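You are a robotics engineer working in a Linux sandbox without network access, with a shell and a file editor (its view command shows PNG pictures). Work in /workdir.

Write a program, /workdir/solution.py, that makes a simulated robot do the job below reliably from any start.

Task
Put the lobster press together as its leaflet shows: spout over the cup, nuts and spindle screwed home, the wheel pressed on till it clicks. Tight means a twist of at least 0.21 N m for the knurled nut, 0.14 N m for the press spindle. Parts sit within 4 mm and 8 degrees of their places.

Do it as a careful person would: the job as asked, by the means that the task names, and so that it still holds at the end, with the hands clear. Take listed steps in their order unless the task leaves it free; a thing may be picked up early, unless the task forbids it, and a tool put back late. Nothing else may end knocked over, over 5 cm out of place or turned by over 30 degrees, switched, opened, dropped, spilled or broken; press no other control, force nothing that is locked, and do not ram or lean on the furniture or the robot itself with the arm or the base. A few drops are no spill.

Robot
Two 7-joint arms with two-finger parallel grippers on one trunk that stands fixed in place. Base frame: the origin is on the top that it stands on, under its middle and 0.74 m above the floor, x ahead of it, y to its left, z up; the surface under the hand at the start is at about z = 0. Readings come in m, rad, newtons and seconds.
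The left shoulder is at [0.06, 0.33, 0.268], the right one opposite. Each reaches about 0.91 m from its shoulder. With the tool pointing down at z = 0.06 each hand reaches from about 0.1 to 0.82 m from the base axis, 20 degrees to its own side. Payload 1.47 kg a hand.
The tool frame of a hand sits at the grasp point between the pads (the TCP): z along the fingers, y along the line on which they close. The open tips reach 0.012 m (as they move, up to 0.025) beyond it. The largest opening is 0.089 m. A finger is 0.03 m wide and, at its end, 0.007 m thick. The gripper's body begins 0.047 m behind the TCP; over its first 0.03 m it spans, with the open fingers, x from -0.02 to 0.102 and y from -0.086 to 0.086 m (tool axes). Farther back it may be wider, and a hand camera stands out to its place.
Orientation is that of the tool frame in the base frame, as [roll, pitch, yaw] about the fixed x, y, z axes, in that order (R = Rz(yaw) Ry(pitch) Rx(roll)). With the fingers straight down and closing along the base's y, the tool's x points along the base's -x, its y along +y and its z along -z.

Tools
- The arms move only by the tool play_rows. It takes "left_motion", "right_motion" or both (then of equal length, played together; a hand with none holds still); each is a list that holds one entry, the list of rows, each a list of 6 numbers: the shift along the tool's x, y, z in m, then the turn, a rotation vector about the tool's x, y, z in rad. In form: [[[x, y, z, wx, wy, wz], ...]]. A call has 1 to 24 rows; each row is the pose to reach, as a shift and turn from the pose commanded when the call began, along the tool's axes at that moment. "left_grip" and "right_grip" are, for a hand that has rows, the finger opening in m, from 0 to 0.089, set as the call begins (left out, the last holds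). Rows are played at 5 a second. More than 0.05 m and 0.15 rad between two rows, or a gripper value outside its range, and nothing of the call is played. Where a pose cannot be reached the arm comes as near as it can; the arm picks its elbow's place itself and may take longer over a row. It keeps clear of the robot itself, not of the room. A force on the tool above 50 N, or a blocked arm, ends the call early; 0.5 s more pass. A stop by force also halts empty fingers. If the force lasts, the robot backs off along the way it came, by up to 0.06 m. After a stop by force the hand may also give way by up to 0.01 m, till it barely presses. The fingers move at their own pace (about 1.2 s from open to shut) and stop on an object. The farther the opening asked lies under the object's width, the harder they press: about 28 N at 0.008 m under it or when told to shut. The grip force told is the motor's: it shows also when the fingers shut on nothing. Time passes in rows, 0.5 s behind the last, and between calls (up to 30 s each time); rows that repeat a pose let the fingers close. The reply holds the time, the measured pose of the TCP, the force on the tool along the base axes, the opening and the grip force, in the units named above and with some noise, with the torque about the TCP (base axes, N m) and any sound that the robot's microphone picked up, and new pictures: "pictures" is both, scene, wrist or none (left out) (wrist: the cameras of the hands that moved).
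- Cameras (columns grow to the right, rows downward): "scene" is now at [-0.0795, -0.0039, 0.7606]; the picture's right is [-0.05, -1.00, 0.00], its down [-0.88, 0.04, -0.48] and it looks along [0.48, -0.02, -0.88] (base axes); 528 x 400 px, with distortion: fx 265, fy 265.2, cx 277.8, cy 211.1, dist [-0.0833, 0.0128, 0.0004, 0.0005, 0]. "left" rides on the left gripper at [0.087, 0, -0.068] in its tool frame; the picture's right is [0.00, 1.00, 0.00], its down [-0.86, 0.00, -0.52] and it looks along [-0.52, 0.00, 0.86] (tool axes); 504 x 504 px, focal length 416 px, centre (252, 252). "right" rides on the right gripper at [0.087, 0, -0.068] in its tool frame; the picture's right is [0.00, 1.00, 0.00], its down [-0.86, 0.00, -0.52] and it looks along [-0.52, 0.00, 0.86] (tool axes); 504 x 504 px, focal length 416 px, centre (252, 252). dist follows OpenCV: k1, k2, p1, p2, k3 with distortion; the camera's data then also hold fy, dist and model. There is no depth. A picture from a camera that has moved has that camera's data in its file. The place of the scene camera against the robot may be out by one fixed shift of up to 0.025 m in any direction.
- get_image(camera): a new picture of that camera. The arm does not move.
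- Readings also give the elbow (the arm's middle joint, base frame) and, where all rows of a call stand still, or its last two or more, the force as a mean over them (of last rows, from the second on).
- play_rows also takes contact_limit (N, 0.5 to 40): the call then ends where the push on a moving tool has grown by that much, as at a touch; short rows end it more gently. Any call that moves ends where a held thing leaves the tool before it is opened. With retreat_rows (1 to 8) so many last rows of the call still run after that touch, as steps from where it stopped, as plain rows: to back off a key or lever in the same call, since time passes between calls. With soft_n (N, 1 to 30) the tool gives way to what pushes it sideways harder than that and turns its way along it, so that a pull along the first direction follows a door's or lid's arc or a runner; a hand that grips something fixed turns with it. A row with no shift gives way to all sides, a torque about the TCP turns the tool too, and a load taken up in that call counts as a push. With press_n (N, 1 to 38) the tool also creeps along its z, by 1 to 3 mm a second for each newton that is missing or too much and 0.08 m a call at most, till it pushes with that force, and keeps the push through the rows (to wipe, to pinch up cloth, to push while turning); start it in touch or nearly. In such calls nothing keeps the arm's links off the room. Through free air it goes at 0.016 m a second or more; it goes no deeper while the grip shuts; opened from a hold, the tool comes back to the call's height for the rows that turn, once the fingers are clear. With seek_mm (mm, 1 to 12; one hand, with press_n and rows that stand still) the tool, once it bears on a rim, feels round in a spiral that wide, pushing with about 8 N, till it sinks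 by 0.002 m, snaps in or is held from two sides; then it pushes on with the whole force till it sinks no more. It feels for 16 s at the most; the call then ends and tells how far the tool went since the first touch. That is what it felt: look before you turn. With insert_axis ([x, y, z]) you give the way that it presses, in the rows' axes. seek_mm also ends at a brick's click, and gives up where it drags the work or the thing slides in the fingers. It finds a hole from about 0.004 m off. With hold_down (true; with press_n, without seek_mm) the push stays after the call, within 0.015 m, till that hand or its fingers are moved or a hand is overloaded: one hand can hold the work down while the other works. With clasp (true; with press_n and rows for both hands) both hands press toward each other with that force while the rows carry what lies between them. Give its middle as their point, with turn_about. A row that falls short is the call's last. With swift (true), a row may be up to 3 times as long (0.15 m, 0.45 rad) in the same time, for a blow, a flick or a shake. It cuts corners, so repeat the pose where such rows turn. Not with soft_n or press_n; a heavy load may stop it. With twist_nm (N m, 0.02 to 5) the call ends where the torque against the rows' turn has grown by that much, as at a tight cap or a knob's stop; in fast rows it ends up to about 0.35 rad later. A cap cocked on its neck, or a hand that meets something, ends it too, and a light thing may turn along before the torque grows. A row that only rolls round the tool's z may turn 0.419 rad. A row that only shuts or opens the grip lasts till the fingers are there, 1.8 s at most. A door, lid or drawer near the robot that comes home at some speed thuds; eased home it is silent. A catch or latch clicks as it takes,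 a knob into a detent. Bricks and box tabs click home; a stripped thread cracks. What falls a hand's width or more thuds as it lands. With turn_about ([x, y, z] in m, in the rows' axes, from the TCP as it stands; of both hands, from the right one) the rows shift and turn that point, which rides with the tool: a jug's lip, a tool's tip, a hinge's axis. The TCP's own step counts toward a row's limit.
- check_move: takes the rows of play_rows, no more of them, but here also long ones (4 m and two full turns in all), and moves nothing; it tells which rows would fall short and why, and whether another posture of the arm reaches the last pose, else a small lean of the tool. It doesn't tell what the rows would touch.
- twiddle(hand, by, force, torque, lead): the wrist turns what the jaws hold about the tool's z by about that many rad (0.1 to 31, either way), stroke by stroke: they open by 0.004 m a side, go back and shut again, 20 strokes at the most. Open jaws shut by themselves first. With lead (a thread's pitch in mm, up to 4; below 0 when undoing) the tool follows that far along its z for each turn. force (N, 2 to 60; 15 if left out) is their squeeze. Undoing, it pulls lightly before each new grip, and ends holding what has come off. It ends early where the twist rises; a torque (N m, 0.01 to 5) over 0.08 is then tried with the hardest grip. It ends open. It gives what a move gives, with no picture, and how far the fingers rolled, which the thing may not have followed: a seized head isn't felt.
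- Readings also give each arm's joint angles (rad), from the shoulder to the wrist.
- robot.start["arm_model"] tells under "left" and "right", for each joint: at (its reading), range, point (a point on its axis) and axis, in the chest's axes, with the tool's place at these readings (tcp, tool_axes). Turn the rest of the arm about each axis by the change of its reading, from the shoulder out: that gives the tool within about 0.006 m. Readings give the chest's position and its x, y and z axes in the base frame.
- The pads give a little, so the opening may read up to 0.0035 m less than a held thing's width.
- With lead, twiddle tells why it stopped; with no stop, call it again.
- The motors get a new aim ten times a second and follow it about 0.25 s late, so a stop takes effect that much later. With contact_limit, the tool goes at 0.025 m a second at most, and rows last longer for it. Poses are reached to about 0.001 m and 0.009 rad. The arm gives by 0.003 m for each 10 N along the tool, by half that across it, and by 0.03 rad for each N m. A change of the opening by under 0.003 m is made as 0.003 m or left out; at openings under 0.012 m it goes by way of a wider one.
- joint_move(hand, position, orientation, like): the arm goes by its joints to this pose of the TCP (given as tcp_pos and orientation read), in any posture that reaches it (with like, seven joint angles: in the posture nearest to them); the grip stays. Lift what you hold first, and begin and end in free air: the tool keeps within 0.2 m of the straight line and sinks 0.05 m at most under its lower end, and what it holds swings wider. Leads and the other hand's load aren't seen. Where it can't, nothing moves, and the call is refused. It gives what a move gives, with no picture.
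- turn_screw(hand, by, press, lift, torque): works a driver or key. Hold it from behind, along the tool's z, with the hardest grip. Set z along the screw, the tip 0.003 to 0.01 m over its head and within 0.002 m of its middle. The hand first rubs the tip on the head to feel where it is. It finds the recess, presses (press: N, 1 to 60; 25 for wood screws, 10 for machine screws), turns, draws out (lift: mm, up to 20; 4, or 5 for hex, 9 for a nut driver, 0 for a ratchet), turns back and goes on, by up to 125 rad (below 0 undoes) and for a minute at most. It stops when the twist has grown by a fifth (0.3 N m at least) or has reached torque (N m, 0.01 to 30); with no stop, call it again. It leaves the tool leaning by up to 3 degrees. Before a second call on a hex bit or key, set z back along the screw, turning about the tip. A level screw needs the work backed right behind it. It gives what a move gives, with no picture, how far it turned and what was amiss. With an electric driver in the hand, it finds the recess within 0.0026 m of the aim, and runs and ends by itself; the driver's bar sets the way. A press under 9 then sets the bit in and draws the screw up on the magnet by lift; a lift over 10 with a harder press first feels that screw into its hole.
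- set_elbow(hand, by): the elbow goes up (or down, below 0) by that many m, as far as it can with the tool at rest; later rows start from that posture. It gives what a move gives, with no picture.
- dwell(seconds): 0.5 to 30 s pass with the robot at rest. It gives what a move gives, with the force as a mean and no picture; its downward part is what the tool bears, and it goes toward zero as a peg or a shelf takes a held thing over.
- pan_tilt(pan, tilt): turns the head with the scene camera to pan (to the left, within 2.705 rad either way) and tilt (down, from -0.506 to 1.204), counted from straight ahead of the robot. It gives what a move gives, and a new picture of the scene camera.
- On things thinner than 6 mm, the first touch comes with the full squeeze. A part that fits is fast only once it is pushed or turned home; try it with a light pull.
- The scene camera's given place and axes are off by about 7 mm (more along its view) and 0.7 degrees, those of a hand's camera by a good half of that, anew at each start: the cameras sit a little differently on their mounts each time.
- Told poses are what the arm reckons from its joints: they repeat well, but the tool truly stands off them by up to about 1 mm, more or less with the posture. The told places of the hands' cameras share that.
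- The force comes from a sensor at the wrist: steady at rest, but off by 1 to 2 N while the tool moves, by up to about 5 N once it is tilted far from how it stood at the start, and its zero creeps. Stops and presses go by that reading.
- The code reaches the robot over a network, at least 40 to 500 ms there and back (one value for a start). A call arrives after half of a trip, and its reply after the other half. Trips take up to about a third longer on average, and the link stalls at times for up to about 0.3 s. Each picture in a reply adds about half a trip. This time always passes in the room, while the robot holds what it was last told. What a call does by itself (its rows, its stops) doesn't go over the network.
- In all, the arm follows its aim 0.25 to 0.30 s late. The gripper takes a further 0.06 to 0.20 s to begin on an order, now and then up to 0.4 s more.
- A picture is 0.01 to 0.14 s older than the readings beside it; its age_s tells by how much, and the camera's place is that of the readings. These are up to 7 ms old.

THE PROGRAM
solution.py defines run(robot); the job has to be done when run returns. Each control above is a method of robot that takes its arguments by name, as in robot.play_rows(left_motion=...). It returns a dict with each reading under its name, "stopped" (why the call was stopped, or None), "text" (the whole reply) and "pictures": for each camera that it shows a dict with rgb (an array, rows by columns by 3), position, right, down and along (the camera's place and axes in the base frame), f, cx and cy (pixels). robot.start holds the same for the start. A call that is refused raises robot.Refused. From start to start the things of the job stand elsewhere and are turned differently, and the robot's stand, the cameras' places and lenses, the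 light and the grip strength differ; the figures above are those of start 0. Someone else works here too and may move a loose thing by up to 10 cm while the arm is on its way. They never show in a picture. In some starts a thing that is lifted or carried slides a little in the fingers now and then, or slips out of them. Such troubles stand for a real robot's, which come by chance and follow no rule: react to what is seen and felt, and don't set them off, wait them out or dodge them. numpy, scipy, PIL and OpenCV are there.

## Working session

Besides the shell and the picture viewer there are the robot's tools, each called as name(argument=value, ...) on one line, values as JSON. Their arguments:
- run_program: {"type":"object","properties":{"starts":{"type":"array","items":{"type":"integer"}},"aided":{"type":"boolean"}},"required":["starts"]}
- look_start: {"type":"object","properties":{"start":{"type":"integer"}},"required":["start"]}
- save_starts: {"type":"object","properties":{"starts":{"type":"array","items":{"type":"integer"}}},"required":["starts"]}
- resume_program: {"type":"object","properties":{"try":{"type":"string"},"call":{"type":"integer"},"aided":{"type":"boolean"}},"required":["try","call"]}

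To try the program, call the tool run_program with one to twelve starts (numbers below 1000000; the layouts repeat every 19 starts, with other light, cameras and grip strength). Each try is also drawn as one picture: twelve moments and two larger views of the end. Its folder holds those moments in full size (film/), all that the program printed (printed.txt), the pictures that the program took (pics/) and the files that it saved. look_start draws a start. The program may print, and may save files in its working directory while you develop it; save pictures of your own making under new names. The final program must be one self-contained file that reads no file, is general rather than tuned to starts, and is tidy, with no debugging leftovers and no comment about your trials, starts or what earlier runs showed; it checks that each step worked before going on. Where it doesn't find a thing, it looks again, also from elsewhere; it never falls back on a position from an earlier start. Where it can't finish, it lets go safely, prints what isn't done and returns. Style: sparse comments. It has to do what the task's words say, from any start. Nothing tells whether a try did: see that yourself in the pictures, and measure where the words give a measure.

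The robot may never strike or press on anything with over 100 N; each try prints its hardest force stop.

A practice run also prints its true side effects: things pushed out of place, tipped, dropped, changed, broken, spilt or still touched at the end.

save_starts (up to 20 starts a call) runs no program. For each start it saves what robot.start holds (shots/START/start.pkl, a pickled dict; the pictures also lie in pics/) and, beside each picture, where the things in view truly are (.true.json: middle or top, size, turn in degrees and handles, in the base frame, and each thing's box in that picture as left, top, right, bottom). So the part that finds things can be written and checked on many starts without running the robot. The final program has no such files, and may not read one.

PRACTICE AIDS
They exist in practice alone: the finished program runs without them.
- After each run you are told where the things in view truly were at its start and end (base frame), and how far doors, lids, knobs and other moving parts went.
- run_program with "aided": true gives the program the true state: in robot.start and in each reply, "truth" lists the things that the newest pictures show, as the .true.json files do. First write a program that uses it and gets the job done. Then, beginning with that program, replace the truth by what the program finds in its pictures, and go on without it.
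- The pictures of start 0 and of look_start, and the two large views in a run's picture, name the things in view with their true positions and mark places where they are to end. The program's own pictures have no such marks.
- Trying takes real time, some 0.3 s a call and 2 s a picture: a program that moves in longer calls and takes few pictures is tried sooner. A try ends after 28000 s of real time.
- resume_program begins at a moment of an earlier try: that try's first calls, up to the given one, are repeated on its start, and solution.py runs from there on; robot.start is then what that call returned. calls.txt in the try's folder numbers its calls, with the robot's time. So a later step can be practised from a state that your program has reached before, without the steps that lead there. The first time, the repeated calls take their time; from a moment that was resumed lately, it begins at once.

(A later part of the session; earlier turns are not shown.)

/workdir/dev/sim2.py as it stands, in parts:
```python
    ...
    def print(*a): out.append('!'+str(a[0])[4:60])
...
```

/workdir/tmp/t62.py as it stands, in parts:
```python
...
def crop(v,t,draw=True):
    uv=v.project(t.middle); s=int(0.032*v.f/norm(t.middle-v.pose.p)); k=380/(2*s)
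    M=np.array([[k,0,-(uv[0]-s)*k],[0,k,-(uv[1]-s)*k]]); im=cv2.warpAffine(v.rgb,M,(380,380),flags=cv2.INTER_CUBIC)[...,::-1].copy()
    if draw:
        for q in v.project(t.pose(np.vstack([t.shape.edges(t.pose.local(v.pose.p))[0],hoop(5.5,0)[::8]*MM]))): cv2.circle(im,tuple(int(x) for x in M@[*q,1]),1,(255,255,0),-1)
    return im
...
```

```bash
cd /workdir && awk '$2>300 && $2<930 && ($4=="get_image"||$4=="pan_tilt")' runs/037_start126/calls.txt | awk '{printf "%s@%s:%s ", $1,$2,substr($4,1,3)}'; echo; ls runs/037_start126/pics | grep -v json | tr '\n' ' '; echo; cat dev/build.sh; sed -n 1,60p dev/hooks.py
```

```text
149@305.7:get 160@324.6:get 165@358.2:get 167@362.1:get 176@380.9:get 187@408.9:get 189@412.9:get 198@431.7:get 201@435.7:get 205@462.9:get 207@466.8:get 216@483.3:get 227@509.2:get 229@513.1:get 238@532.0:get 241@535.9:get 245@557.5:get 247@561.4:get 256@578.2:get 266@602.6:get 268@606.5:get 277@622.3:get 291@655.6:get 293@659.6:get 302@674.9:get 313@692.0:get 315@696.1:get 324@710.7:get 327@714.7:get 331@730.6:get 333@734.5:get 341@749.4:get 350@764.2:get 354@778.1:get 356@781.9:get 364@797.3:get 375@823.9:get 377@827.8:get 386@842.0:get 389@845.4:get 393@861.2:get 395@865.2:get 404@880.6:get 415@897.9:get 417@902.0:get 426@919.6:get 
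000_left.png 000_right.png 000_scene.png 001_scene.png 007_left.png 011_left.png 015_left.png 020_right.png 024_right.png 028_right.png 032_right.png 037_right.png 041_right.png 049_left.png 051_left.png 061_left.png 068_left.png 077_right.png 079_right.png 090_right.png 101_right.png 104_right.png 110_left.png 112_left.png 121_left.png 133_left.png 139_left.png 141_left.png 150_left.png 159_left.png 164_right.png 167_right.png 178_right.png 190_right.png 196_right.png 198_right.png 208_right.png 220_right.png 223_right.png 232_right.png 236_right.png 241_right.png 243_right.png 252_right.png 264_right.png 267_right.png 276_right.png 279_right.png 284_right.png 286_right.png 295_right.png 306_right.png 308_right.png 318_right.png 333_left.png 335_left.png 344_left.png 356_left.png 358_left.png 367_left.png 370_left.png 375_left.png 377_left.png 385_left.png 394_left.png 399_left.png 401_left.png 409_left.png 421_left.png 423_left.png 432_left.png 435_left.png 440_left.png 442_left.png 451_left.png 462_left.png 464_left.png 474_left.png 483_left.png 489_left.png 491_left.png 501_left.png 509_left.png 512_left.png 514_left.png 522_left.png 533_left.png 539_right.png 541_right.png 550_right.png 562_right.png 568_left.png 570_left.png 579_left.png 587_left.png 609_left.png 614_right.png 616_right.png 624_right.png 630_right.png 654_right.png 658_right.png 660_right.png 668_right.png 678_right.png 700_right.png 704_right.png 706_right.png 714_right.png 723_right.png 736_right.png 739_right.png 740_right.png 
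#!/bin/bash
# usage: build.sh [extra files]
cd /workdir; cat src/*.py "$@" > solution.py; python -c "import ast;ast.parse(open('solution.py').read())"; wc -l solution.py


# ---- dev hooks
import pickle, time
_T0=time.process_time()
def _r(x): return np.round(x,4 if np.abs(x).max(initial=0)<1 else 1).tolist() if isinstance(x,np.ndarray) else (round(float(x),3) if isinstance(x,(float,np.floating)) else x)
_LOG=open('log.txt','a',buffering=1)
def log(*a): _print(*[_r(x) for x in a],file=_LOG)
_print=print
def print(*a): _print(*a,'#',_c[0]); log('!!',*a,'#',_c[0])
_look=Hand.look; _n=[0]
def _look2(self,*a,**k):
    v=_look(self,*a,**k); st=self.link.state; _n[0]+=1; v.n=_n[0]
    pickle.dump(dict(st['pictures'][self.name],truth=st.get('truth'),hand=self.name,mount=(self.mount.p,self.mount.R),call=_c[0],
        held=self.held and (self.held.shape.name,self.held.pose.p,self.held.pose.R),
        state={k:v for k,v in st.items() if k not in('pictures','truth')}),open(f'v{_n[0]:03d}.pkl','wb'))
    return v
Hand.look=_look2
_call=Link.call; _c=[0]
def _call2(self,control,**k):
    _c[0]+=1
    try: r=_call(self,control,**k)
    except Setback as e:
        log('  REFUSED',_c[0],control,str(e)[:150]); raise
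    st=r.get('stopped')
    if (st and 'changed by as much' not in st and control!='twiddle') or r.get('heard'): log('  call',_c[0],control,'t',self.state['clock'],str(st)[:200],r.get('heard'))
    for l in extra(r.get('text','')):
        if 'out of reach' in l: log('  call',_c[0],l[:200])
    return r
Link.call=_call2
def note(hand,tag,end=None):
    s=hand.link.state; t=s.get('text','')
    log('   ',tag,'#',_c[0],'t',s['clock'],None if end is None else ((hand.pose.p-end.p)*1000).round(1),None if end is None else (rotvec(hand.pose.R@end.R.T)*1000).round(),'F',hand.reading('contact_force'),'gap',hand.gap*1000,[l[:16] if 'changed by as much' in l else l[:200] for l in extra(t)])
def extra(t): return [l for l in t.split('\n') if not l.startswith(('left_','right_','clock','chest','head pan','left joints','right joints'))]
def snap(job,**more):
    w=job.world; P=lambda p:(p.p,p.R); T=lambda t:t and (t.shape.name,P(t.pose))
    pickle.dump(dict(arm=job.link.state['arm_model'],base=T(w.base),board=T(w.board),leaflet=T(w.leaflet),loose=[T(t) for t in w.loose],placed=[T(t) for t in w.placed],
      hands=[(P(h.mount),h.site and P(h.site),T(h.held),h.parked) for h in job.hands],more=more,
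      seated={STEPS.index(s):w.placed.index(t) for s,t in job.seated.items()},done=[STEPS.index(s) for s in job.done]),open(f's{_c[0]:03d}.pkl','wb'))
def restore(robot,blob):
    import base64; d=pickle.loads(base64.b64decode(blob)); S={s.name:s for s in [*KIT,BASE,BOARD,LEAFLET]}; T=lambda t:t and Thing(S[t[0]],Pose(*t[1]))
    robot.start['arm_model']=d['arm']; robot.start['pictures']={h:robot.get_image(camera=h)['pictures'][h] for h in HANDS}
    job=Job(robot); w=job.world; w.base,w.board,w.leaflet=T(d['base']),T(d['board']),T(d['leaflet']); w.loose=[T(t) for t in d['loose']]; w.placed=[T(t) for t in d['placed']]
    for h,(m,s,held,p) in zip(job.hands,d['hands']):
        h.mount,h.site,h.held,h.parked=Pose(*m),s and Pose(*s),T(held),p
        h.lens=View(robot.start['pictures'][h.name],h.pose@h.mount); h.lens.mount_on(h.pose,h.mount,WIDE); h.pinch=h.gap
    job.seated={STEPS[i]:w.placed[k] for i,k in d.get('seated',{}).items()}; job.done=[STEPS[i] for i in d.get('done',[])]
    return job,d['more']
_search=Eyes.search
def _search2(self,*a,**k):
    n0,t0=_n[0],time.process_time(); before=list(self.world.loose); _search(self,*a,**k)
    log('  search views',n0+1,_n[0],'cpu',time.process_time()-t0,'t',self.link.state['clock'],[(t.shape.name,_r(t.middle*1000),_r(t.tilt),_r(t.score)) for t in self.world.loose if t not in before],'missing',[s.name for s in KIT if self.world.missing(s)])
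Eyes.search=_search2
_TN={'juice pot':'pot','strainer basket':'basket','press ram':'ram','sauce cup':'cup','column foot':'foot','fluted column':'column','press bridge':'bridge','knurled nut':'nut','press spindle':'spindle','hand wheel':'wheel'}
_check=Eyes.check_hold
def _check2(self,hand):
    before=hand.pose@hand.held.pose; _check(self,hand); T=[t for t in self.link.state.get('truth') or [] if _TN.get(t['name'])==hand.held.shape.name]
    if T:
        sh=hand.held.shape; now=hand.pose@hand.held.pose; mid=(sh.skin.min(0)+sh.skin.max(0))/2; t=min(T,key=lambda t:norm(vec(*t['centre'])-now(mid)))
        log('   TRUE-before',(vec(*t['centre'])-before(mid))@hand.pose.R*1000,'TRUE-est',(vec(*t['centre'])-now(mid))@hand.pose.R*1000,'tilt true',t.get('tilt'),'est',round(math.degrees(angle(now.axis,UP)),1))
```

```bash
cd /workdir && python - <<'E'
from PIL import Image, ImageDraw
import glob,os
fs=[f for f in sorted(glob.glob('runs/037_start126/pics/*.png')) if 164<=int(os.path.basename(f)[:3])<=451]
print(len(fs))
W=200; cols=8; rows=(len(fs)+cols-1)//cols
M=Image.new('RGB',(W*cols,W*rows))
for i,f in enumerate(fs):
    im=Image.open(f).convert('RGB').crop((92,130,412,450)).resize((W,W)); ImageDraw.Draw(im).text((3,3),os.path.basename(f)[:-4],fill=(255,0,0))
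    M.paste(im,((i%cols)*W,(i//cols)*W))
M.save('tmp/m126.png')
E
```

```text
45
```

View /workdir/tmp/m126.png

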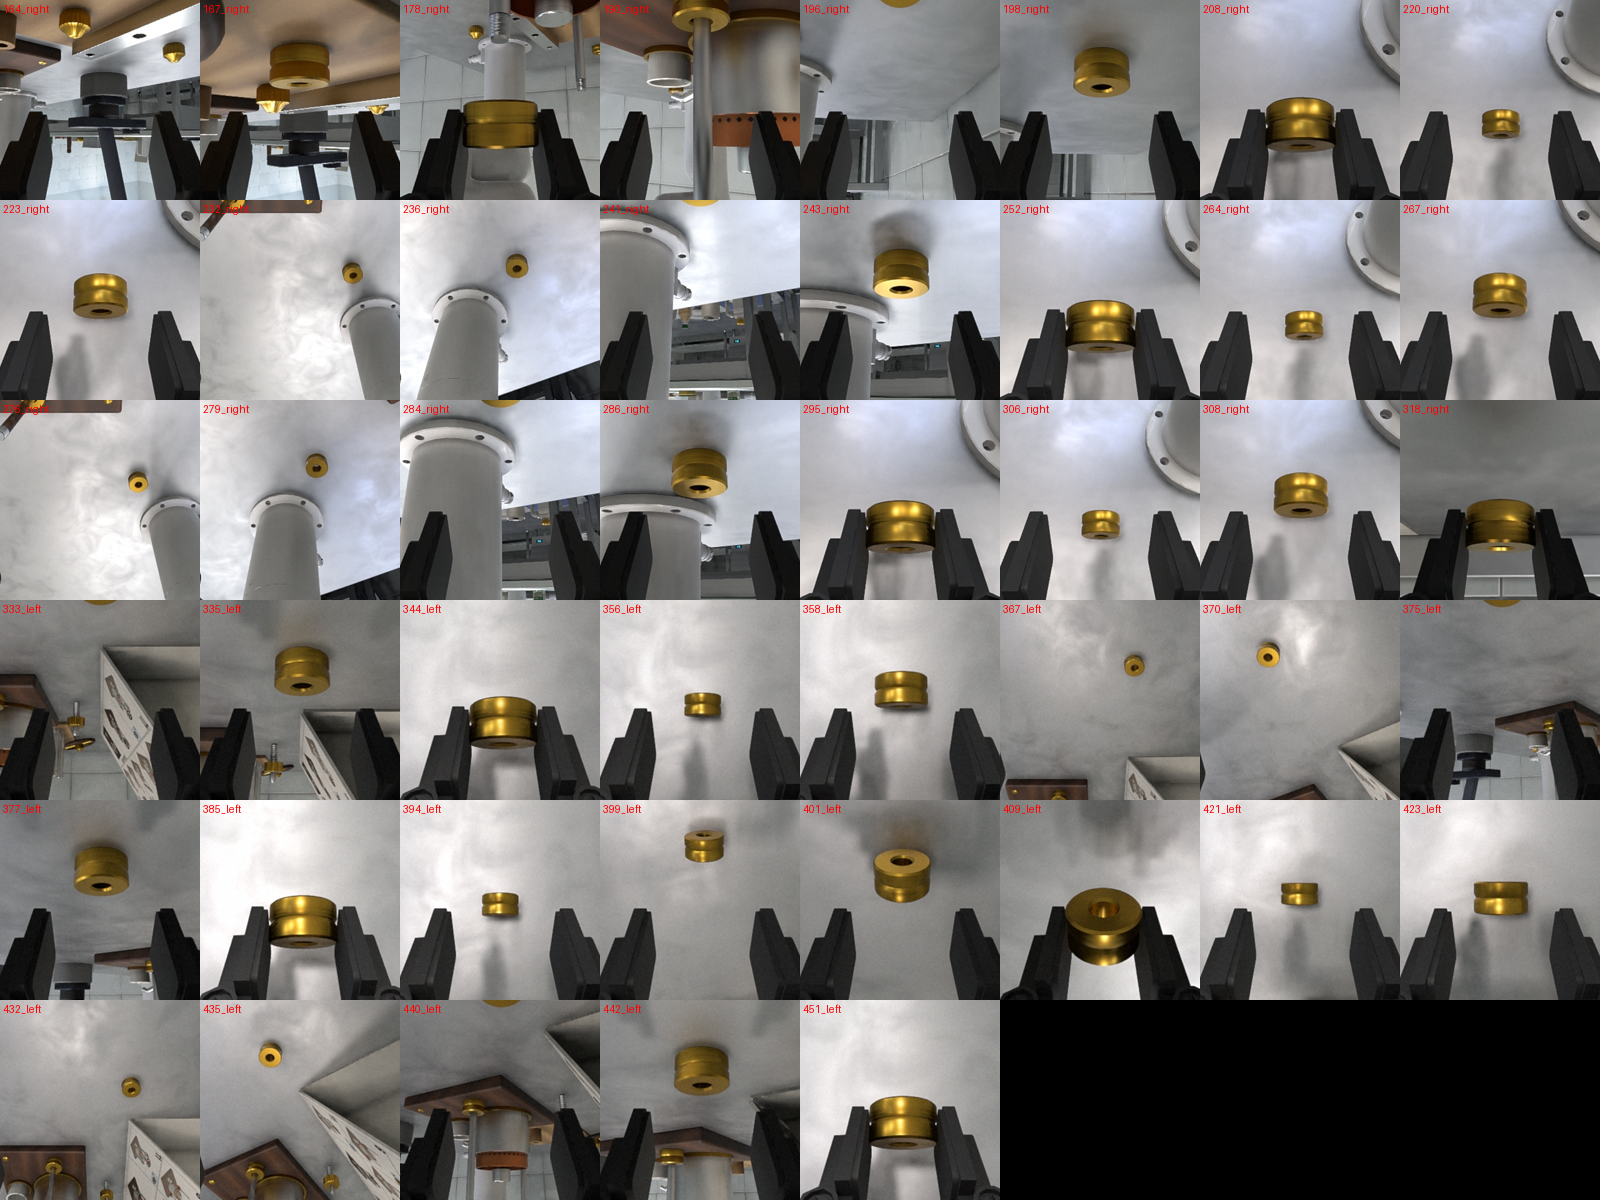

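```bash
cd /workdir && wc -l src/*.py && grep -n "FOOT" src/*.py
```

```text
   107 src/a_util.py
   243 src/b_shape.py
    78 src/b_tparts.py
   253 src/c_vision.py
    98 src/d_kin.py
    90 src/e_world.py
   371 src/f_hand.py
   212 src/f_spot.py
   289 src/g_eyes.py
   307 src/h_grasp.py
   436 src/j_job.py
  2484 total
src/b_tparts.py:65:FOOT = Shape("foot", [Lathe([(6.5, 0), (15, 0), (15.8, 1), (15.8, 17), (15, 18), (6.6, 18), (5.6, 17), (5.6, 1)],
src/b_tparts.py:78:KIT = {BASKET: 1, WHEEL: 1, POT: 1, BRIDGE: 1, RAM: 1, COLUMN: 2, SPINDLE: 1, FOOT: 2, NUT: 2, CUP: 1}
src/f_spot.py:7:SMALL_BRASS = (FOOT, NUT, SPINDLE)
src/h_grasp.py:11:    FOOT: [(0, (0, 0, 10), 31.8, 6), (0.7, (0, 0, 14), 31.8, 3.5)],
src/j_job.py:19:         *(Step(FOOT, (0, y, 20), 148) for y in (80, -80)),
src/j_job.py:71:            if shape in (FOOT, COLUMN) and part.tilt > 0.7:
```

```bash
cd /workdir && sed -n 1,175p src/j_job.py
```

```text
# ---------------------------------------------------------------- the job

THREAD_PITCH, THREAD_LENGTH = 1.5, 9.3 * MM


class Step:
    """A part's place on the base (mm). It starts to engage `lead` above where it rests before it is made fast."""

    def __init__(self, shape, place, lead, yaw=0.0, torque=0.0):
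        self.shape, self.lead, self.torque = shape, lead * MM, torque
        self.place = Pose(vec(*place) * MM, yaw_rot(yaw))
        self.rest = self.place.raised(THREAD_LENGTH if torque else 1.2 * MM if shape is WHEEL else 0.0)


STEPS = [Step(CUP, (-82, 0, 20), 5.5), Step(POT, (0, 0, 20), 5.5, math.pi), Step(BASKET, (0, 0, 24), 62),
         Step(RAM, (0, 0, 28), 78),
         *(Step(FOOT, (0, y, 20), 148) for y in (80, -80)),
         *(Step(COLUMN, (0, y, 38), 130) for y in (80, -80)),
         Step(BRIDGE, (0, 0, 138), 30, math.pi / 2),
         *(Step(NUT, (0, y, 156), 3, torque=0.31) for y in (80, -80)),
         Step(SPINDLE, (0, 0, 127.8), 19, torque=0.21), Step(WHEEL, (0, 0, 170.2), 14.5)]


def aligned(hand, goal):
    """The tool pose, near the present one, that puts the held part at the goal."""
    now, period = hand.pose @ hand.held.pose, hand.held.shape.period
    R = swing(now.axis, goal.axis)
    if period:
        turn = rotvec(goal.R @ (R @ now.R).T) @ goal.axis
        R = rot(goal.axis * ((turn + period / 2) % period - period / 2)) @ R
    return Pose(goal.p, R @ now.R) @ hand.held.pose.inv()


def sits_right(found, goal, leeway=1.0):
    shift, turn = found.pose.gap_to(goal)
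    return found.score > 0.45 and shift < 0.0032 * leeway and turn < 0.1 * leeway


class Job:
    def __init__(self, robot):
        self.link, self.world = Link(robot), World()
        self.hands = [Hand(name, self.link, self.world) for name in HANDS]
        self.hands[0].other, self.hands[1].other = self.hands[1], self.hands[0]
        self.eyes, self.planner = Eyes(self.link, self.world, self.hands), Planner(self.world, self.hands)
        self.lost, self.awkward, self.seated, self.done = [], [], {}, []

    def survey(self):
        for _ in range(3):
            with self.recovering("bench"):
                self.eyes.find_press()
                views = [view for hand in self.hands for view in self.eyes.calibrate(hand)]
                return self.eyes.search(self.world.base.pose.p, 0.5, {}, views)
        raise Hopeless("the bench could not be surveyed")

    def choose(self, step):
        """A plan that takes a part to its place, or else to a handier spot."""
        world, planner, shape = self.world, self.planner, step.shape
        for doubted in (SMALL_BRASS if shape in SMALL_BRASS else (), KIT):
            if not any(t.shape is shape for t in world.loose):
                world.loose = [t for t in world.loose if t.shape not in doubted]
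                self.eyes.search(world.base.pose.p, 0.6, {shape: (*shape.tips, 22, 45, 67, 112, 135)}, limit=24)
        parts, goal, best = [t for t in world.loose if t.shape is shape], world.base.pose @ step.rest, None
        parts = [t for t in parts if norm((t.pose.p - goal.p)[:2]) < 0.03] or parts
        if not parts:
            raise Hopeless(f"the {shape.name} is not in sight")
        for part in parts:
            if sum(norm(part.middle - p) < 0.02 for p in self.awkward) >= 4:
                self.shove(part)
            if shape in (FOOT, COLUMN) and part.tilt > 0.7:
                part.pose = max((part.pose, flipped(part).pose), key=lambda p: len(list(planner.options(shape, p, part))))
        for part in parts:
            best = planner.plan(part, goal, step.lead, best.cost if best else DEAREST) or best
        if best is not None:
            detour = best.cost > DEAR and planner.staging(best.part, goal, step.lead, best.cost - 1.5)
            return detour or best, not detour
        for part in parts:
            best = planner.turning_over(part) or planner.staging(part, goal, step.lead)
            best = best or planner.unblocking(part) or planner.freeing(part)
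            if best is not None:
                return best, False
        planner.forget()
        self.awkward += [parts[-1].middle] * 2
        world.loose.remove(parts[-1])
        raise Lost(shape, parts[-1].middle, "can't be grasped as it lies")

    def shove(self, part):
        """Pushes a part that has resisted several tries to another spot."""
        self.awkward = [p for p in self.awkward if norm(part.middle - p) > 0.02]
        hand, start, end = self.planner.shoving(part) or (None,) * 3
        if hand is not None:
            log("== shove", part.shape.name, hand.name, start.p, end.p, "#", _c[0])
            hand.other.park()
            hand.travel(start.raised(0.08), [start, end], grip=0.0)
            if hand.sink(start.p[2], 0.005, 5):
                hand.move(hand.pose.raised(0.002))
            if hand.pose.p[2] < start.p[2] + 0.011:
                hand.move(end.raised(hand.pose.p[2] - start.p[2]), step=0.005, contact_limit=10)
                note(hand, "shoved", end)
            hand.move(hand.pose.raised(0.08), step=0.012)
            self.world.loose.remove(part)
            raise Lost(part.shape, part.middle, "had to be pushed elsewhere first")

    def approach(self, plan):
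        """Brings the open fingers round the part, measuring it on the way."""
        hand, part, planned = plan.hand, plan.part, plan.tool
        hand.other.park()
        hand.travel(way_in(planned)[0], way_in(planned)[1:], grip=plan.opening)
        for distance in (0.04, 0.012):
            if not self.eyes.confirm(part, hand.look()):
                self.world.loose.remove(part)
                raise Lost(part.shape, part.middle, "is no longer where it was")
            shift, turn = planned.gap_to(plan.tool)
            if shift > 0.012 or turn > 0.2 or self.planner.finger_room(plan.tool, plan.opening, part) < 0:
                raise Moved("lies otherwise than it seemed")
            if hand.move(backed(plan.tool, distance), step=0.012, contact_limit=6):
                raise Setback("the hand met something")
        if hand.move(plan.tool, step=0.004, contact_limit=5) and hand.pose.gap_to(plan.tool)[0] > 0.003:
            raise Setback("the fingers met something")

    def take(self, plan):
        hand, part = plan.hand, plan.part
        try:
            self.approach(plan)
            hand.grip(0.0)
            note(hand, "gripped", plan.tool)
            if abs(hand.gap - plan.grasp.width) > plan.grasp.doubt:
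                hand.grip(plan.opening)
                raise Setback("the fingers missed it")
        except Setback as trouble:
            self.awkward.append(part.middle)
            if not isinstance(trouble, (Lost, Moved)):
                self.planner.failed.append((hand, plan.tool))
                part.close_views = []
            if hand.pose.gap_to(plan.tool)[0] < 0.08:
                hand.move(backed(hand.pose, 0.07), step=0.02)
            raise
        held, planned = hand.pose.inv() @ part.pose, plan.tool.inv() @ part.pose
        held.p[1] = planned.p[1]
        hand.held, hand.pinch = Thing(part.shape, held), hand.gap
        self.world.loose.remove(part)
        hand.lift()

    def bring(self, hand, goal, lead, end, opening):
        """Holds the part just above the goal; gives the tool pose that will set it there."""
        hand.travel(end.raised(lead + HOVER), way_out(end))
        self.eyes.check_hold(hand)
        end = aligned(hand, goal)
        if self.planner.finger_room(end, opening) < -0.001:
            raise Setback("has slid too far in the fingers")
        way = glide(hand.pose, end.raised(lead + 0.01)) + glide(end.raised(lead + 0.01), end)
        if len(hand.arm.follow(hand.q, way)) <= len(way):
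            hand.travel(end.raised(lead + HOVER), way_out(end))
        hand.move(end.raised(lead + 0.012))
        hand.settle(end.raised(lead + 0.004))
        return end

    def slide_on(self, hand, lead, end):
        """Lowers the held part into its place; False if it stays on the rim."""
        def above():
            return hand.pose.p[2] - end.p[2]

        rim = max(lead - 0.0035, 0.003)
        hand.sink(end.p[2] + max(lead - 0.01, -0.004), 0.002, 6)
        note(hand, "entered", end)
        if above() > rim and lead > 0.004:
            hand.seek(8, 3)
            note(hand, "sought", end)
        if above() > rim + (0.002 if lead < 0.004 else 0):
            return False
        for free_it in (lambda: hand.seek(10, 2), hand.relax) * 2 * (lead > 0.006):
            if above() > 0.008:
                hand.sink(end.p[2] + 0.005, 0.005, 9)
            if above() < 0.008:
```

```bash
cd /workdir && sed -n 60,78p src/b_tparts.py && cat src/h_grasp.py
```

```text
            math.tau, 3, POT_BODY.tips)
BASKET = vessel("basket", 41, 41, 81.8, "copper", 3)
RAM = Shape("ram", [Lathe([(0, 0), (35.3, 0), (36.3, 1), (36.3, 6), (8.9, 10), (8.9, 79), (14, 79), (14, 95.7),
                           (12.5, 97.2), (0, 97.2)])],
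            rings((36.3, 0.7), (36.3, 6), (14, 79), (12.5, 97.2)), step=2.5, tips=(104, 180))
FOOT = Shape("foot", [Lathe([(6.5, 0), (15, 0), (15.8, 1), (15.8, 17), (15, 18), (6.6, 18), (5.6, 17), (5.6, 1)],
                            stuff="brass")],
             rings((15, 18), (6.6, 18), (15.8, 17), (15.8, 1), (15, 0), (6.6, 0)), step=1.5, tips=(90,))
COLUMN = Shape("column", [Lathe([(6.6, 0), (11.5, 0), (11.5, 6), (10.5, 7), (10.5, 93), (11.5, 94), (11.5, 99.8),
                                 (6.6, 99.8), (5.5, 98.6), (5.5, 1.2)])],
               rings((11.5, 0), (11.5, 99.8), (6.6, 0), (6.6, 99.8), (5.5, 98.6), (5.5, 1.2)), tips=(90,))
NUT = Shape("nut", [Lathe([(6.1, 0), (11.8, 0), (14.55, 3.5), (14.55, 15.8), (9.5, 20), (5, 24), (0, 25), (0, 14), (5.1, 14),
                           (5.1, 1)], stuff="brass")], rings((14.55, 15.8), (11.8, 0), (5.1, 1)), step=1.5, tips=(90, 135),
            telltale=lambda points: (norm(points[:, :2]) < 0.006) & (points[:, 2] < 0.002), blunt=rings((14.55, 3.5)))
SPINDLE = Shape("spindle", [Lathe([(0, 0), (4.2, 0), (5.9, 3), (5.9, 28.2), (0, 28.2)]),
                            Lathe([(0, 28.2), (13.7, 28.2), (13.7, 42.4), (0, 42.4)], stuff="brass"),
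                            Lathe([(0, 42.4), (4.85, 42.4), (4.85, 56.7), (3.7, 57.7), (0, 57.7)])],
                rings((4.2, 0), (13.7, 28.2), (13.7, 42.4), (3.7, 57.7)), step=1.5, tips=(74, 90, 122, 180))
KIT = {BASKET: 1, WHEEL: 1, POT: 1, BRIDGE: 1, RAM: 1, COLUMN: 2, SPINDLE: 1, FOOT: 2, NUT: 2, CUP: 1}


# ---------------------------------------------------------------- choosing a grasp

# Cost, point between the pads, width there and how far the tips reach past that point (mm).
HOLDS = {
    CUP: [(0, (0, 0, 20), 42, 10), (0.6, (0, 0, 26), 42, 5)],
    POT: [(0, (0, y, 50), 6, 14) for y in (-43.3, 43.3)],
    BASKET: [(0, (0, 0, 74), 82, 7)] + [(0.8, (0, y, 74), 6, 7) for y in (-38.3, 38.3)],
    RAM: [(0, (0, 0, 89), 27.8, 11)],
    FOOT: [(0, (0, 0, 10), 31.8, 6), (0.7, (0, 0, 14), 31.8, 3.5)],
    COLUMN: [(0, (0, 0, 88), 22.4, 10), (1.0, (0, 0, 66), 21, 3.5)],
    BRIDGE: [(abs(x) / 30, (x, 0, 10), 30, 6.5) for x in (0, -22, 22, -45, 45)],
    NUT: [(0, (0, 0, 10), 29, 6.5), (0.7, (0, 0, 13), 29, 3)],
    SPINDLE: [(0, (0, 0, 35.5), 27.6, 4.5)],
    WHEEL: [(0, (0, 0, 17), 23.8, 3.5)],
}
BOTTOM_HOLDS = {CUP: (0, (0, 0, 10), 41, 9), BASKET: (0, (0, 0, 9), 82, 7), RAM: (0, (0, 0, 3.5), 72.6, 5),
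                NUT: (0, (0, 0, 9), 29, 6.5), SPINDLE: (0, (0, 0, 35.5), 27.6, 4.5), WHEEL: (0, (0, 0, 2), 23.8, 2.8)}
SCREW_HOLDS = {NUT: ((0, 0, 10), 29, 4.5), SPINDLE: ((0, 0, 36.5), 27.6, 4.5)}
HOVER, PARTING = 0.029, 0.07
# Costs: above the first a plan is awkward, above the second out of the question.
DEAR, DEAREST = 6.0, 9.0
LEANS = (0, 0.35, -0.35, 0.6, -0.6, 0.8, -0.8, 1.0, -1.0, 1.55, -1.55)


class Grasp:
    """A tool pose in the part's frame; spinning it about the part's axis by any of `spins` is as good."""

    def __init__(self, cost, tool, width, spins, doubt=0.003):
        self.cost, self.tool, self.width, self.spins, self.doubt = cost, tool, width, spins, doubt

    def on(self, pose, spin):
        return pose @ Pose(R=yaw_rot(spin)) @ self.tool


def spins_of(shape):
    return np.arange(0, math.tau - 0.01, shape.period or math.tau / 36)


@cache
def grasps(shape):
    """The ways to hold a part. Those from the bottom serve to right it if it is upside down."""
    turns = {POT: np.arange(18) * math.tau / 18, WHEEL: np.arange(4) * math.tau / 24}.get(shape, [0.0])
    holds, found = list(itertools.product(HOLDS[shape], LEANS, [0.0], turns)), []
    if shape in BOTTOM_HOLDS:
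        holds += itertools.product([BOTTOM_HOLDS[shape]], LEANS[:5] if shape is WHEEL else LEANS[5:], [math.pi], turns)
    for (cost, point, width, past), lean, flip, turn in holds:
        R = tool_down(0, lean + flip)
        upright = ((0, 0.0), (8, 1.2), (-8, 1.2)) if shape.period == 0 and width > 10 else ((0, 0.0),)
        for aside, price in ((9, 0.8), (0, 1.3), (-9, 2.2)) if lean else upright:
            spot = vec(aside * MM * np.sign(lean or 1), 0, tip_depth(width * MM) - past * MM)
            tool = Pose(R=yaw_rot(turn)) @ Pose(vec(*point) * MM - R @ spot, R)
            found.append(Grasp(cost + price + 1.2 * abs(lean), tool, width * MM, spins_of(shape)))
    return sorted(found, key=lambda g: g.cost)


def pinches(part):
    """Grips across a part just as it lies, good enough to carry it to an open spot."""
    skin, found = part.pose(part.shape.skin), []
    for yaw in np.arange(24) * math.tau / 24:
        across = tool_down(yaw)[:, 1]
        extent = skin @ across
        a, b = (skin[np.abs(extent - end) < 0.001].mean(0) for end in (extent.min(), extent.max()))
        width, skew = np.ptp(extent), angle(b - a, across)
        if width < 0.078 and skew < 0.5 and norm(np.cross((a + b) / 2 - part.middle, UP)) < 0.012:
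            centre = (a + b) / 2 + ((extent.min() + extent.max() - (a + b) @ across) / 2) * across
            for lean, aside in itertools.product(LEANS[:7], (0, 0.007)):
                R, past = tool_down(yaw, lean), 0.003 + abs(a[2] - b[2]) / 2
                tool = Pose(centre - R @ vec(aside * np.sign(lean), 0, tip_depth(width) - past), R)
                found.append(Grasp(3 * skew + 1.2 * abs(lean) + 50 * aside, part.pose.inv() @ tool, width, [0.0], 0.006))
    return sorted(found, key=lambda g: g.cost)


class Plan:
    def __init__(self, cost, hand, part, goal, grasp, take, leave):
        self.cost, self.hand, self.part, self.goal, self.grasp = cost, hand, part, goal, grasp
        (self.spin, self.opening), (self.end_spin, self.release) = take, leave

    @property
    def tool(self):
        return self.grasp.on(self.part.pose, self.spin)


class Planner:
    def __init__(self, world, hands):
        self.world, self.hands, self.failed = world, hands, []

    def forget(self):
        self.failed.clear()
        for hand in self.hands:
            hand.dead_ends.clear()

    def stances(self, shape, pose, grasp, but=None):
        """(cost, tool pose, spin, opening) for each way in which the gripper fits round the part there."""
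        spins = [s for s in grasp.spins if grasp.on(pose, s).axis[2] < -0.35]
        if not spins:
            return []
        tools, itself, found = [grasp.on(pose, s) for s in spins], Thing(shape, pose), {}
        for play, price in ((0.007, 0.0), (0.0032, 0.5)):
            opening = min(grasp.width + 2 * play + (0.004 if grasp.width < 0.01 else 0), WIDE)
            balls = gripper_balls(opening)
            sink = tip_depth(grasp.width) - tip_depth(opening)
            stages = [balls.at(*(backed(t, d) for t in tools)) for d in (-sink, 0.015, 0.03, 0.06, 0.1)]
            own = np.min([(itself.distance(s.centres) - balls.radii).min(1) for s in stages[:4]], 0)
            fitting = np.flatnonzero((own > 0.0008) & (stages[0].lowest() > 0.0012))
            if not len(fitting):
                continue
            rooms = np.min([self.world.clearance(Balls(s.centres[fitting], s.radii), but=but) for s in stages], 0)
            for i, room in zip(fitting, rooms):
                cost = price + 0.9 * max(0, 1 - room / 0.003) + 0.5 * max(0, 1 - room / 0.015)
                if room > 0.0008 and (i not in found or cost < found[i][0]):
                    found[i] = cost, tools[i], spins[i], opening
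        return list(found.values())

    def finger_room(self, tool, opening, but=None):
        balls = gripper_balls(opening).at(tool, backed(tool, 0.015), backed(tool, 0.03))
        return min(self.world.clearance(balls, but).min(), balls.lowest().min())

    def easiest(self, hand, stances, before, other, limit=math.inf, lead=None):
        """The cheapest stance that the arm can come to: along the fingers or, given a lead, from straight above."""
        def extra(tool):
            repeats = sum(h is hand and t.gap_to(tool)[0] < 0.025 and t.gap_to(tool)[1] < 0.6 for h, t in self.failed)
            return 0.06 * before.gap_to(tool)[1] + 2 * repeats

        best = limit, None
        for cost, tool, spin, opening in sorted(((c + extra(t), t, *rest) for c, t, *rest in stances), key=lambda s: s[0]):
            if cost >= best[0] - 0.15:
                break
            if 0.13 < norm((tool.p - 0.25 * tool.axis - hand.arm.foot)[:2]) < 0.8:
                way = way_in(tool) if lead is None else [tool.raised(lead + HOVER), *way_out(tool)]
                strain = hand.strain(way, other, best[0] - cost)
                if cost + strain < best[0]:
                    best = cost + strain, (spin, opening)
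        return best

    def options(self, shape, pose, but=None, tightness=math.inf, choices=None):
        """The grasps, each with a hand, by which a part can be held in this pose."""
        bodies = {hand: hand.other.parked_body() for hand in self.hands}
        for grasp in grasps(shape) if choices is None else choices:
            stances = [s for s in self.stances(shape, pose, grasp, but) if s[0] < tightness]
            stances = stances[::2 if len(stances) > 8 else 1]
            yield from ((grasp, hand) for hand in bodies if self.easiest(hand, stances, hand.pose, bodies[hand], 3.5)[1])

    def plan(self, part, goal, lead, limit=DEAREST, among=None, but=None):
        """The best way to take the part and leave it at the goal, or None."""
        best, but = None, but or part
        bodies = {hand: hand.other.parked_body() for hand in self.hands}
        for grasp in grasps(part.shape) if among is None else dict.fromkeys(g for g, _ in among):
            hands = [hand for hand in self.hands if grasp.cost < limit and (among is None or (grasp, hand) in among)]
            leaves = hands and self.stances(part.shape, goal, grasp, but)
            takes = leaves and self.stances(part.shape, part.pose, grasp, but)
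            for hand in hands if takes else ():
                reach = norm((part.pose.p - hand.arm.foot)[:2])
                cost = grasp.cost + 0.15 * hand.parked + 2.5 * max(0.0, reach - 0.45)
                taking, take = self.easiest(hand, takes, hand.pose, bodies[hand], limit - cost - min(t[0] for t in leaves))
                if take is not None:
                    tool = grasp.on(part.pose, take[0])
                    leaving, leave = self.easiest(hand, leaves, tool, bodies[hand], limit - cost - taking, lead)
                    if leave is not None:
                        limit = cost + taking + leaving
                        best = Plan(limit, hand, part, goal, grasp, take, leave)
        return best

    def free_spots(self, hand, shape, but=None):
        """Level places with room round them, those that both hands reach easily first."""
        spots = np.stack(np.meshgrid(np.arange(0.15, 0.6, 0.02), np.arange(-0.7, 0.7, 0.02), [0.03]), -1).reshape(-1, 3)
        others = [t for t in self.world.things(but) if t.shape is not BOARD]
        room = np.min([self.world.walls(spots) - 0.08, self.world.base.distance(spots) - 0.02,
                       *(t.distance(spots - 0.02 * UP) for t in others)], 0)
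        reaches = [norm((spots - h.arm.foot)[:, :2]) for h in (hand, hand.other)]
        cost = np.abs(reaches[0] - 0.38) + 0.3 * np.maximum(reaches[1] - 0.55, 0) - 4 * np.minimum(room - shape.size, 0.07)
        floors = np.array([self.world.floor(spots + (shape.size + 0.012) * heading(a)) for a in np.arange(8) * math.pi / 4])
        spots[:, 2] = np.nan_to_num(floors[0])
        if self.world.board is not None:
            pegs = np.min([s.distance(self.world.board.pose.local(spots + 0.01 * UP)) for s in BOARD.solids[1:]], 0)
            cost += 4 * np.maximum(0.03 + shape.size - pegs, 0)
            room = np.minimum(room, pegs)
        cost[~(room > shape.size + 0.012) | (np.ptp(floors, axis=0) != 0)] = math.inf
        found = []
        for i in np.argsort(cost)[:np.isfinite(cost).sum()]:
            if all(norm(spots[i] - p) > 0.09 for p in found):
                found.append(spots[i])
        return found[:4]

    def rests(self, hand, shape, but=None):
        """Poses on free spots in which a part stays, the most upright first."""
        spots = self.free_spots(hand, shape, but)
        for tip in (0, *shape.tips)[shape is SPINDLE:]:
            count = 4 if tip or shape in (POT, BRIDGE) else 1
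            yield [shape.resting(tip, math.tau * i / count).shifted(spot) for spot in spots for i in range(count)]

    def staging(self, part, goal=None, lead=0.0, limit=DEAREST):
        """A way to put the part down where it can go on to the goal, is more upright, or is freer to be stood up."""
        shape, makeshift = part.shape, None
        here = list(self.options(shape, part.pose, part))
        there = goal and here and list(self.options(shape, goal, part))
        hands = list(dict.fromkeys(hand for _, hand in here))
        for rests in zip(*(self.rests(hand, shape, part) for hand in hands)):
            plans = filter(None, (self.plan(part, rest, 0.0, limit, here) for rest in itertools.chain(*zip(*rests))))
            for plan in sorted(itertools.islice(plans, 5), key=lambda p: p.cost):
                staged = Thing(shape, plan.goal)
                if goal is None or staged.tilt < part.tilt - 0.4 or self.plan(staged, goal, lead, limit, there, part):
                    return plan
                if makeshift is None and any(g.tool.axis[2] < -0.5 for g, _ in self.options(shape, plan.goal, part)):
                    makeshift = plan
        return makeshift if limit == DEAREST else None

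    def turning_over(self, part):
        """A way to pick up the overturned wheel, which the other hand is then to take."""
        for grasp, hand in self.options(WHEEL, part.pose, part) if part.shape is WHEEL and part.tilt > 1.6 else ():
            cost, take = self.easiest(hand, self.stances(WHEEL, part.pose, grasp, part), hand.pose, hand.other.parked_body())
            if not any(h is hand and t.gap_to(grasp.on(part.pose, take[0]))[0] < 0.002 for h, t in self.failed):
                return Plan(cost, hand, part, None, grasp, take, take)
        return None

    def meeting(self, giver):
        """A posture in which the held part is offered to the other hand, and that hand's grasp and stance."""
        shape, taker, side, parked = giver.held.shape, giver.other, giver.arm.side, giver.other.body()
        tops = [g for g in grasps(shape) if g.tool.axis[2] < -0.8][::3]
        choices = (1.57, 1.3, 1.85), (0, 0.6, -0.6), (0.4, 0.3), (0, 0.1), spins_of(shape)
        for tip, turn, x, y, spin in itertools.product(*choices):
            pose = Pose((x, -side * y, 0.34), yaw_rot(turn - side * math.pi / 2) @ rot([0, tip, 0]) @ yaw_rot(spin))
            offer = pose @ giver.held.pose.inv()
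            if offer.axis[2] > 0.1 or self.world.clearance(giver.outline().at(offer))[0] < 0.03:
                continue
            for arrival in itertools.islice(giver.arrivals([offer, offer.shifted(-PARTING * offer.axis)], parked, 2.5), 1):
                for grasp in tops:
                    tools = ((grasp.on(pose, s), s) for s in grasp.spins)
                    for tool, spin in sorted(tools, key=lambda t: -t[0].R[2, 0])[:3]:
                        if taker.strain([tool.shifted(-PARTING * tool.axis), tool], giver.body(arrival[1]), 2.5) < 2.5:
                            return arrival, grasp, spin
        raise Setback("can't be passed to the other hand")

    def imagining(self, loose, placed):
        """A planner for the bench as it would be with these parts."""
        world, hands = copy.copy(self.world), [copy.copy(hand) for hand in self.hands]
        world.loose, world.placed = loose, placed
        for hand in hands:
            hand.world = world
        return Planner(world, hands)

    def unblocking(self, part):
        """A way to take off a loose neighbour that keeps the fingers from the part."""
        others = sorted((t for t in self.world.loose if t is not part), key=lambda t: t.distance(part.dots).min())
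        near = [t for t in others[:4] if t.distance(part.dots).min() < 0.1 and not t.restaged]
        for some in [[t] for t in near] + [near]:
            cleared = self.imagining([t for t in others if t not in some], self.world.placed)
            plan = any(cleared.options(part.shape, part.pose)) and next(filter(None, map(self.staging, some)), None)
            if plan:
                return plan
        return None

    def freeing(self, part):
        """A way to carry a part, just as it lies, out of a tight place."""
        here = list(itertools.islice(self.options(part.shape, part.pose, part, choices=pinches(part)), 8))
        lying = part.pose.shifted(-part.middle * [1, 1, 0] - UP * part.pose(part.shape.skin)[:, 2].min())
        spots = [spot for hand in dict.fromkeys(h for _, h in here) for spot in self.free_spots(hand, part.shape, part)]
        for spot, yaw in itertools.product(spots, (0, 1.5, -1.5, 3)):
            goal = Pose(spot, yaw_rot(yaw)) @ lying
            plan = any(self.options(part.shape, goal, part)) and self.plan(part, goal, 0.0, DEAREST, here)
            if plan:
                return plan
        return None

    def strokes(self, part):
        """(direction, height, length, outcome) of pushes that tip a part off its side, then of some that slide it."""
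        body = Thing(POT_BODY if part.shape is POT else part.shape, part.pose)
        dots = body.pose(body.shape.skin)
        low, top, axis = dots[:, 2].min(), dots[:, 2].max(), unit(part.pose.axis * [1, 1, 0])
        for way in {POT: [-axis], BRIDGE: [-axis, axis]}.get(part.shape, []) if abs(part.pose.axis[2]) < 0.4 else ():
            edge = way * (dots @ way).max() + low * UP
            outcome = part.pose.turned(rot(np.cross(UP, way) * math.pi / 2), edge)
            yield way, top - 0.16 * (top - low), 0.8 * (top - low), outcome
        ways = [heading(math.atan2(axis[1], axis[0]) + a) for a in np.arange(16) * math.pi / 8]
        others = [hand.trunk() for hand in self.hands] + [t for t in self.world.things(part) if t.shape is not BOARD]
        ways.sort(key=lambda way: -min(t.distance(part.dots + 0.06 * way).min() for t in others))
        for length, way in itertools.product((0.06, 0.035, 0.11), ways):
            yield way, low + min(0.012, 0.35 * (top - low)), length, part.pose.shifted(length * way)

    def shoving(self, part):
        """A hand and the two ends of its stroke, for a part that can't be grasped as it lies."""
        world, fist = self.world, gripper_balls(0.0)
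        slants = sorted(itertools.product((0, 0.4, -0.4, 0.8, -0.8), (0, 0.5, -0.5)), key=lambda s: math.hypot(*s))
        for way, height, length, outcome in self.strokes(part):
            swept = np.vstack([part.pose.toward(outcome, s)(part.shape.dots) for s in (0.3, 0.65, 1.0)]) + 0.004 * UP
            if np.isnan(world.floor(swept)).any() or min(t.distance(swept).min() for t in world.things(part)) < -0.0015:
                continue
            if not any(self.options(part.shape, outcome, part)):
                continue
            centre = part.pose(vec(0, 0, part.shape.middle[2])) * [1, 1, 0] + height * UP
            for (lean, roll), turn in itertools.product(slants, (0.5, -0.5, 0, 1)):
                R = tool_down(math.atan2(way[1], way[0]) + turn * math.pi, lean) @ rot([roll, 0, 0])
                end = Pose(centre + 0.015 * abs(lean) * UP - R[:, 2] * tip_depth(0), R)
                starts = (end.shifted(-back * way) for back in np.arange(0.01, 0.15, 0.004))
                clear = (s for s in starts if (part.distance(fist.at(s, s.raised(0.03)).centres) - fist.radii).min() > 0.003)
                start = next(clear, None)
                if start is None:
                    continue
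                end = start.shifted((length + 0.005) * way)
                path = fist.at(start.raised(0.08), start.raised(0.04), *glide(start, end), end.raised(0.05))
                if world.clearance(path, part).min() > 0.002:
                    stroke = [start.raised(0.08), start, end, end.raised(0.06)]
                    for hand in sorted(self.hands, key=lambda h: norm(centre - h.arm.foot)):
                        if hand.strain(stroke, hand.other.parked_body(), 3.5) < 3.5:
                            return hand, start, end
        return None
```

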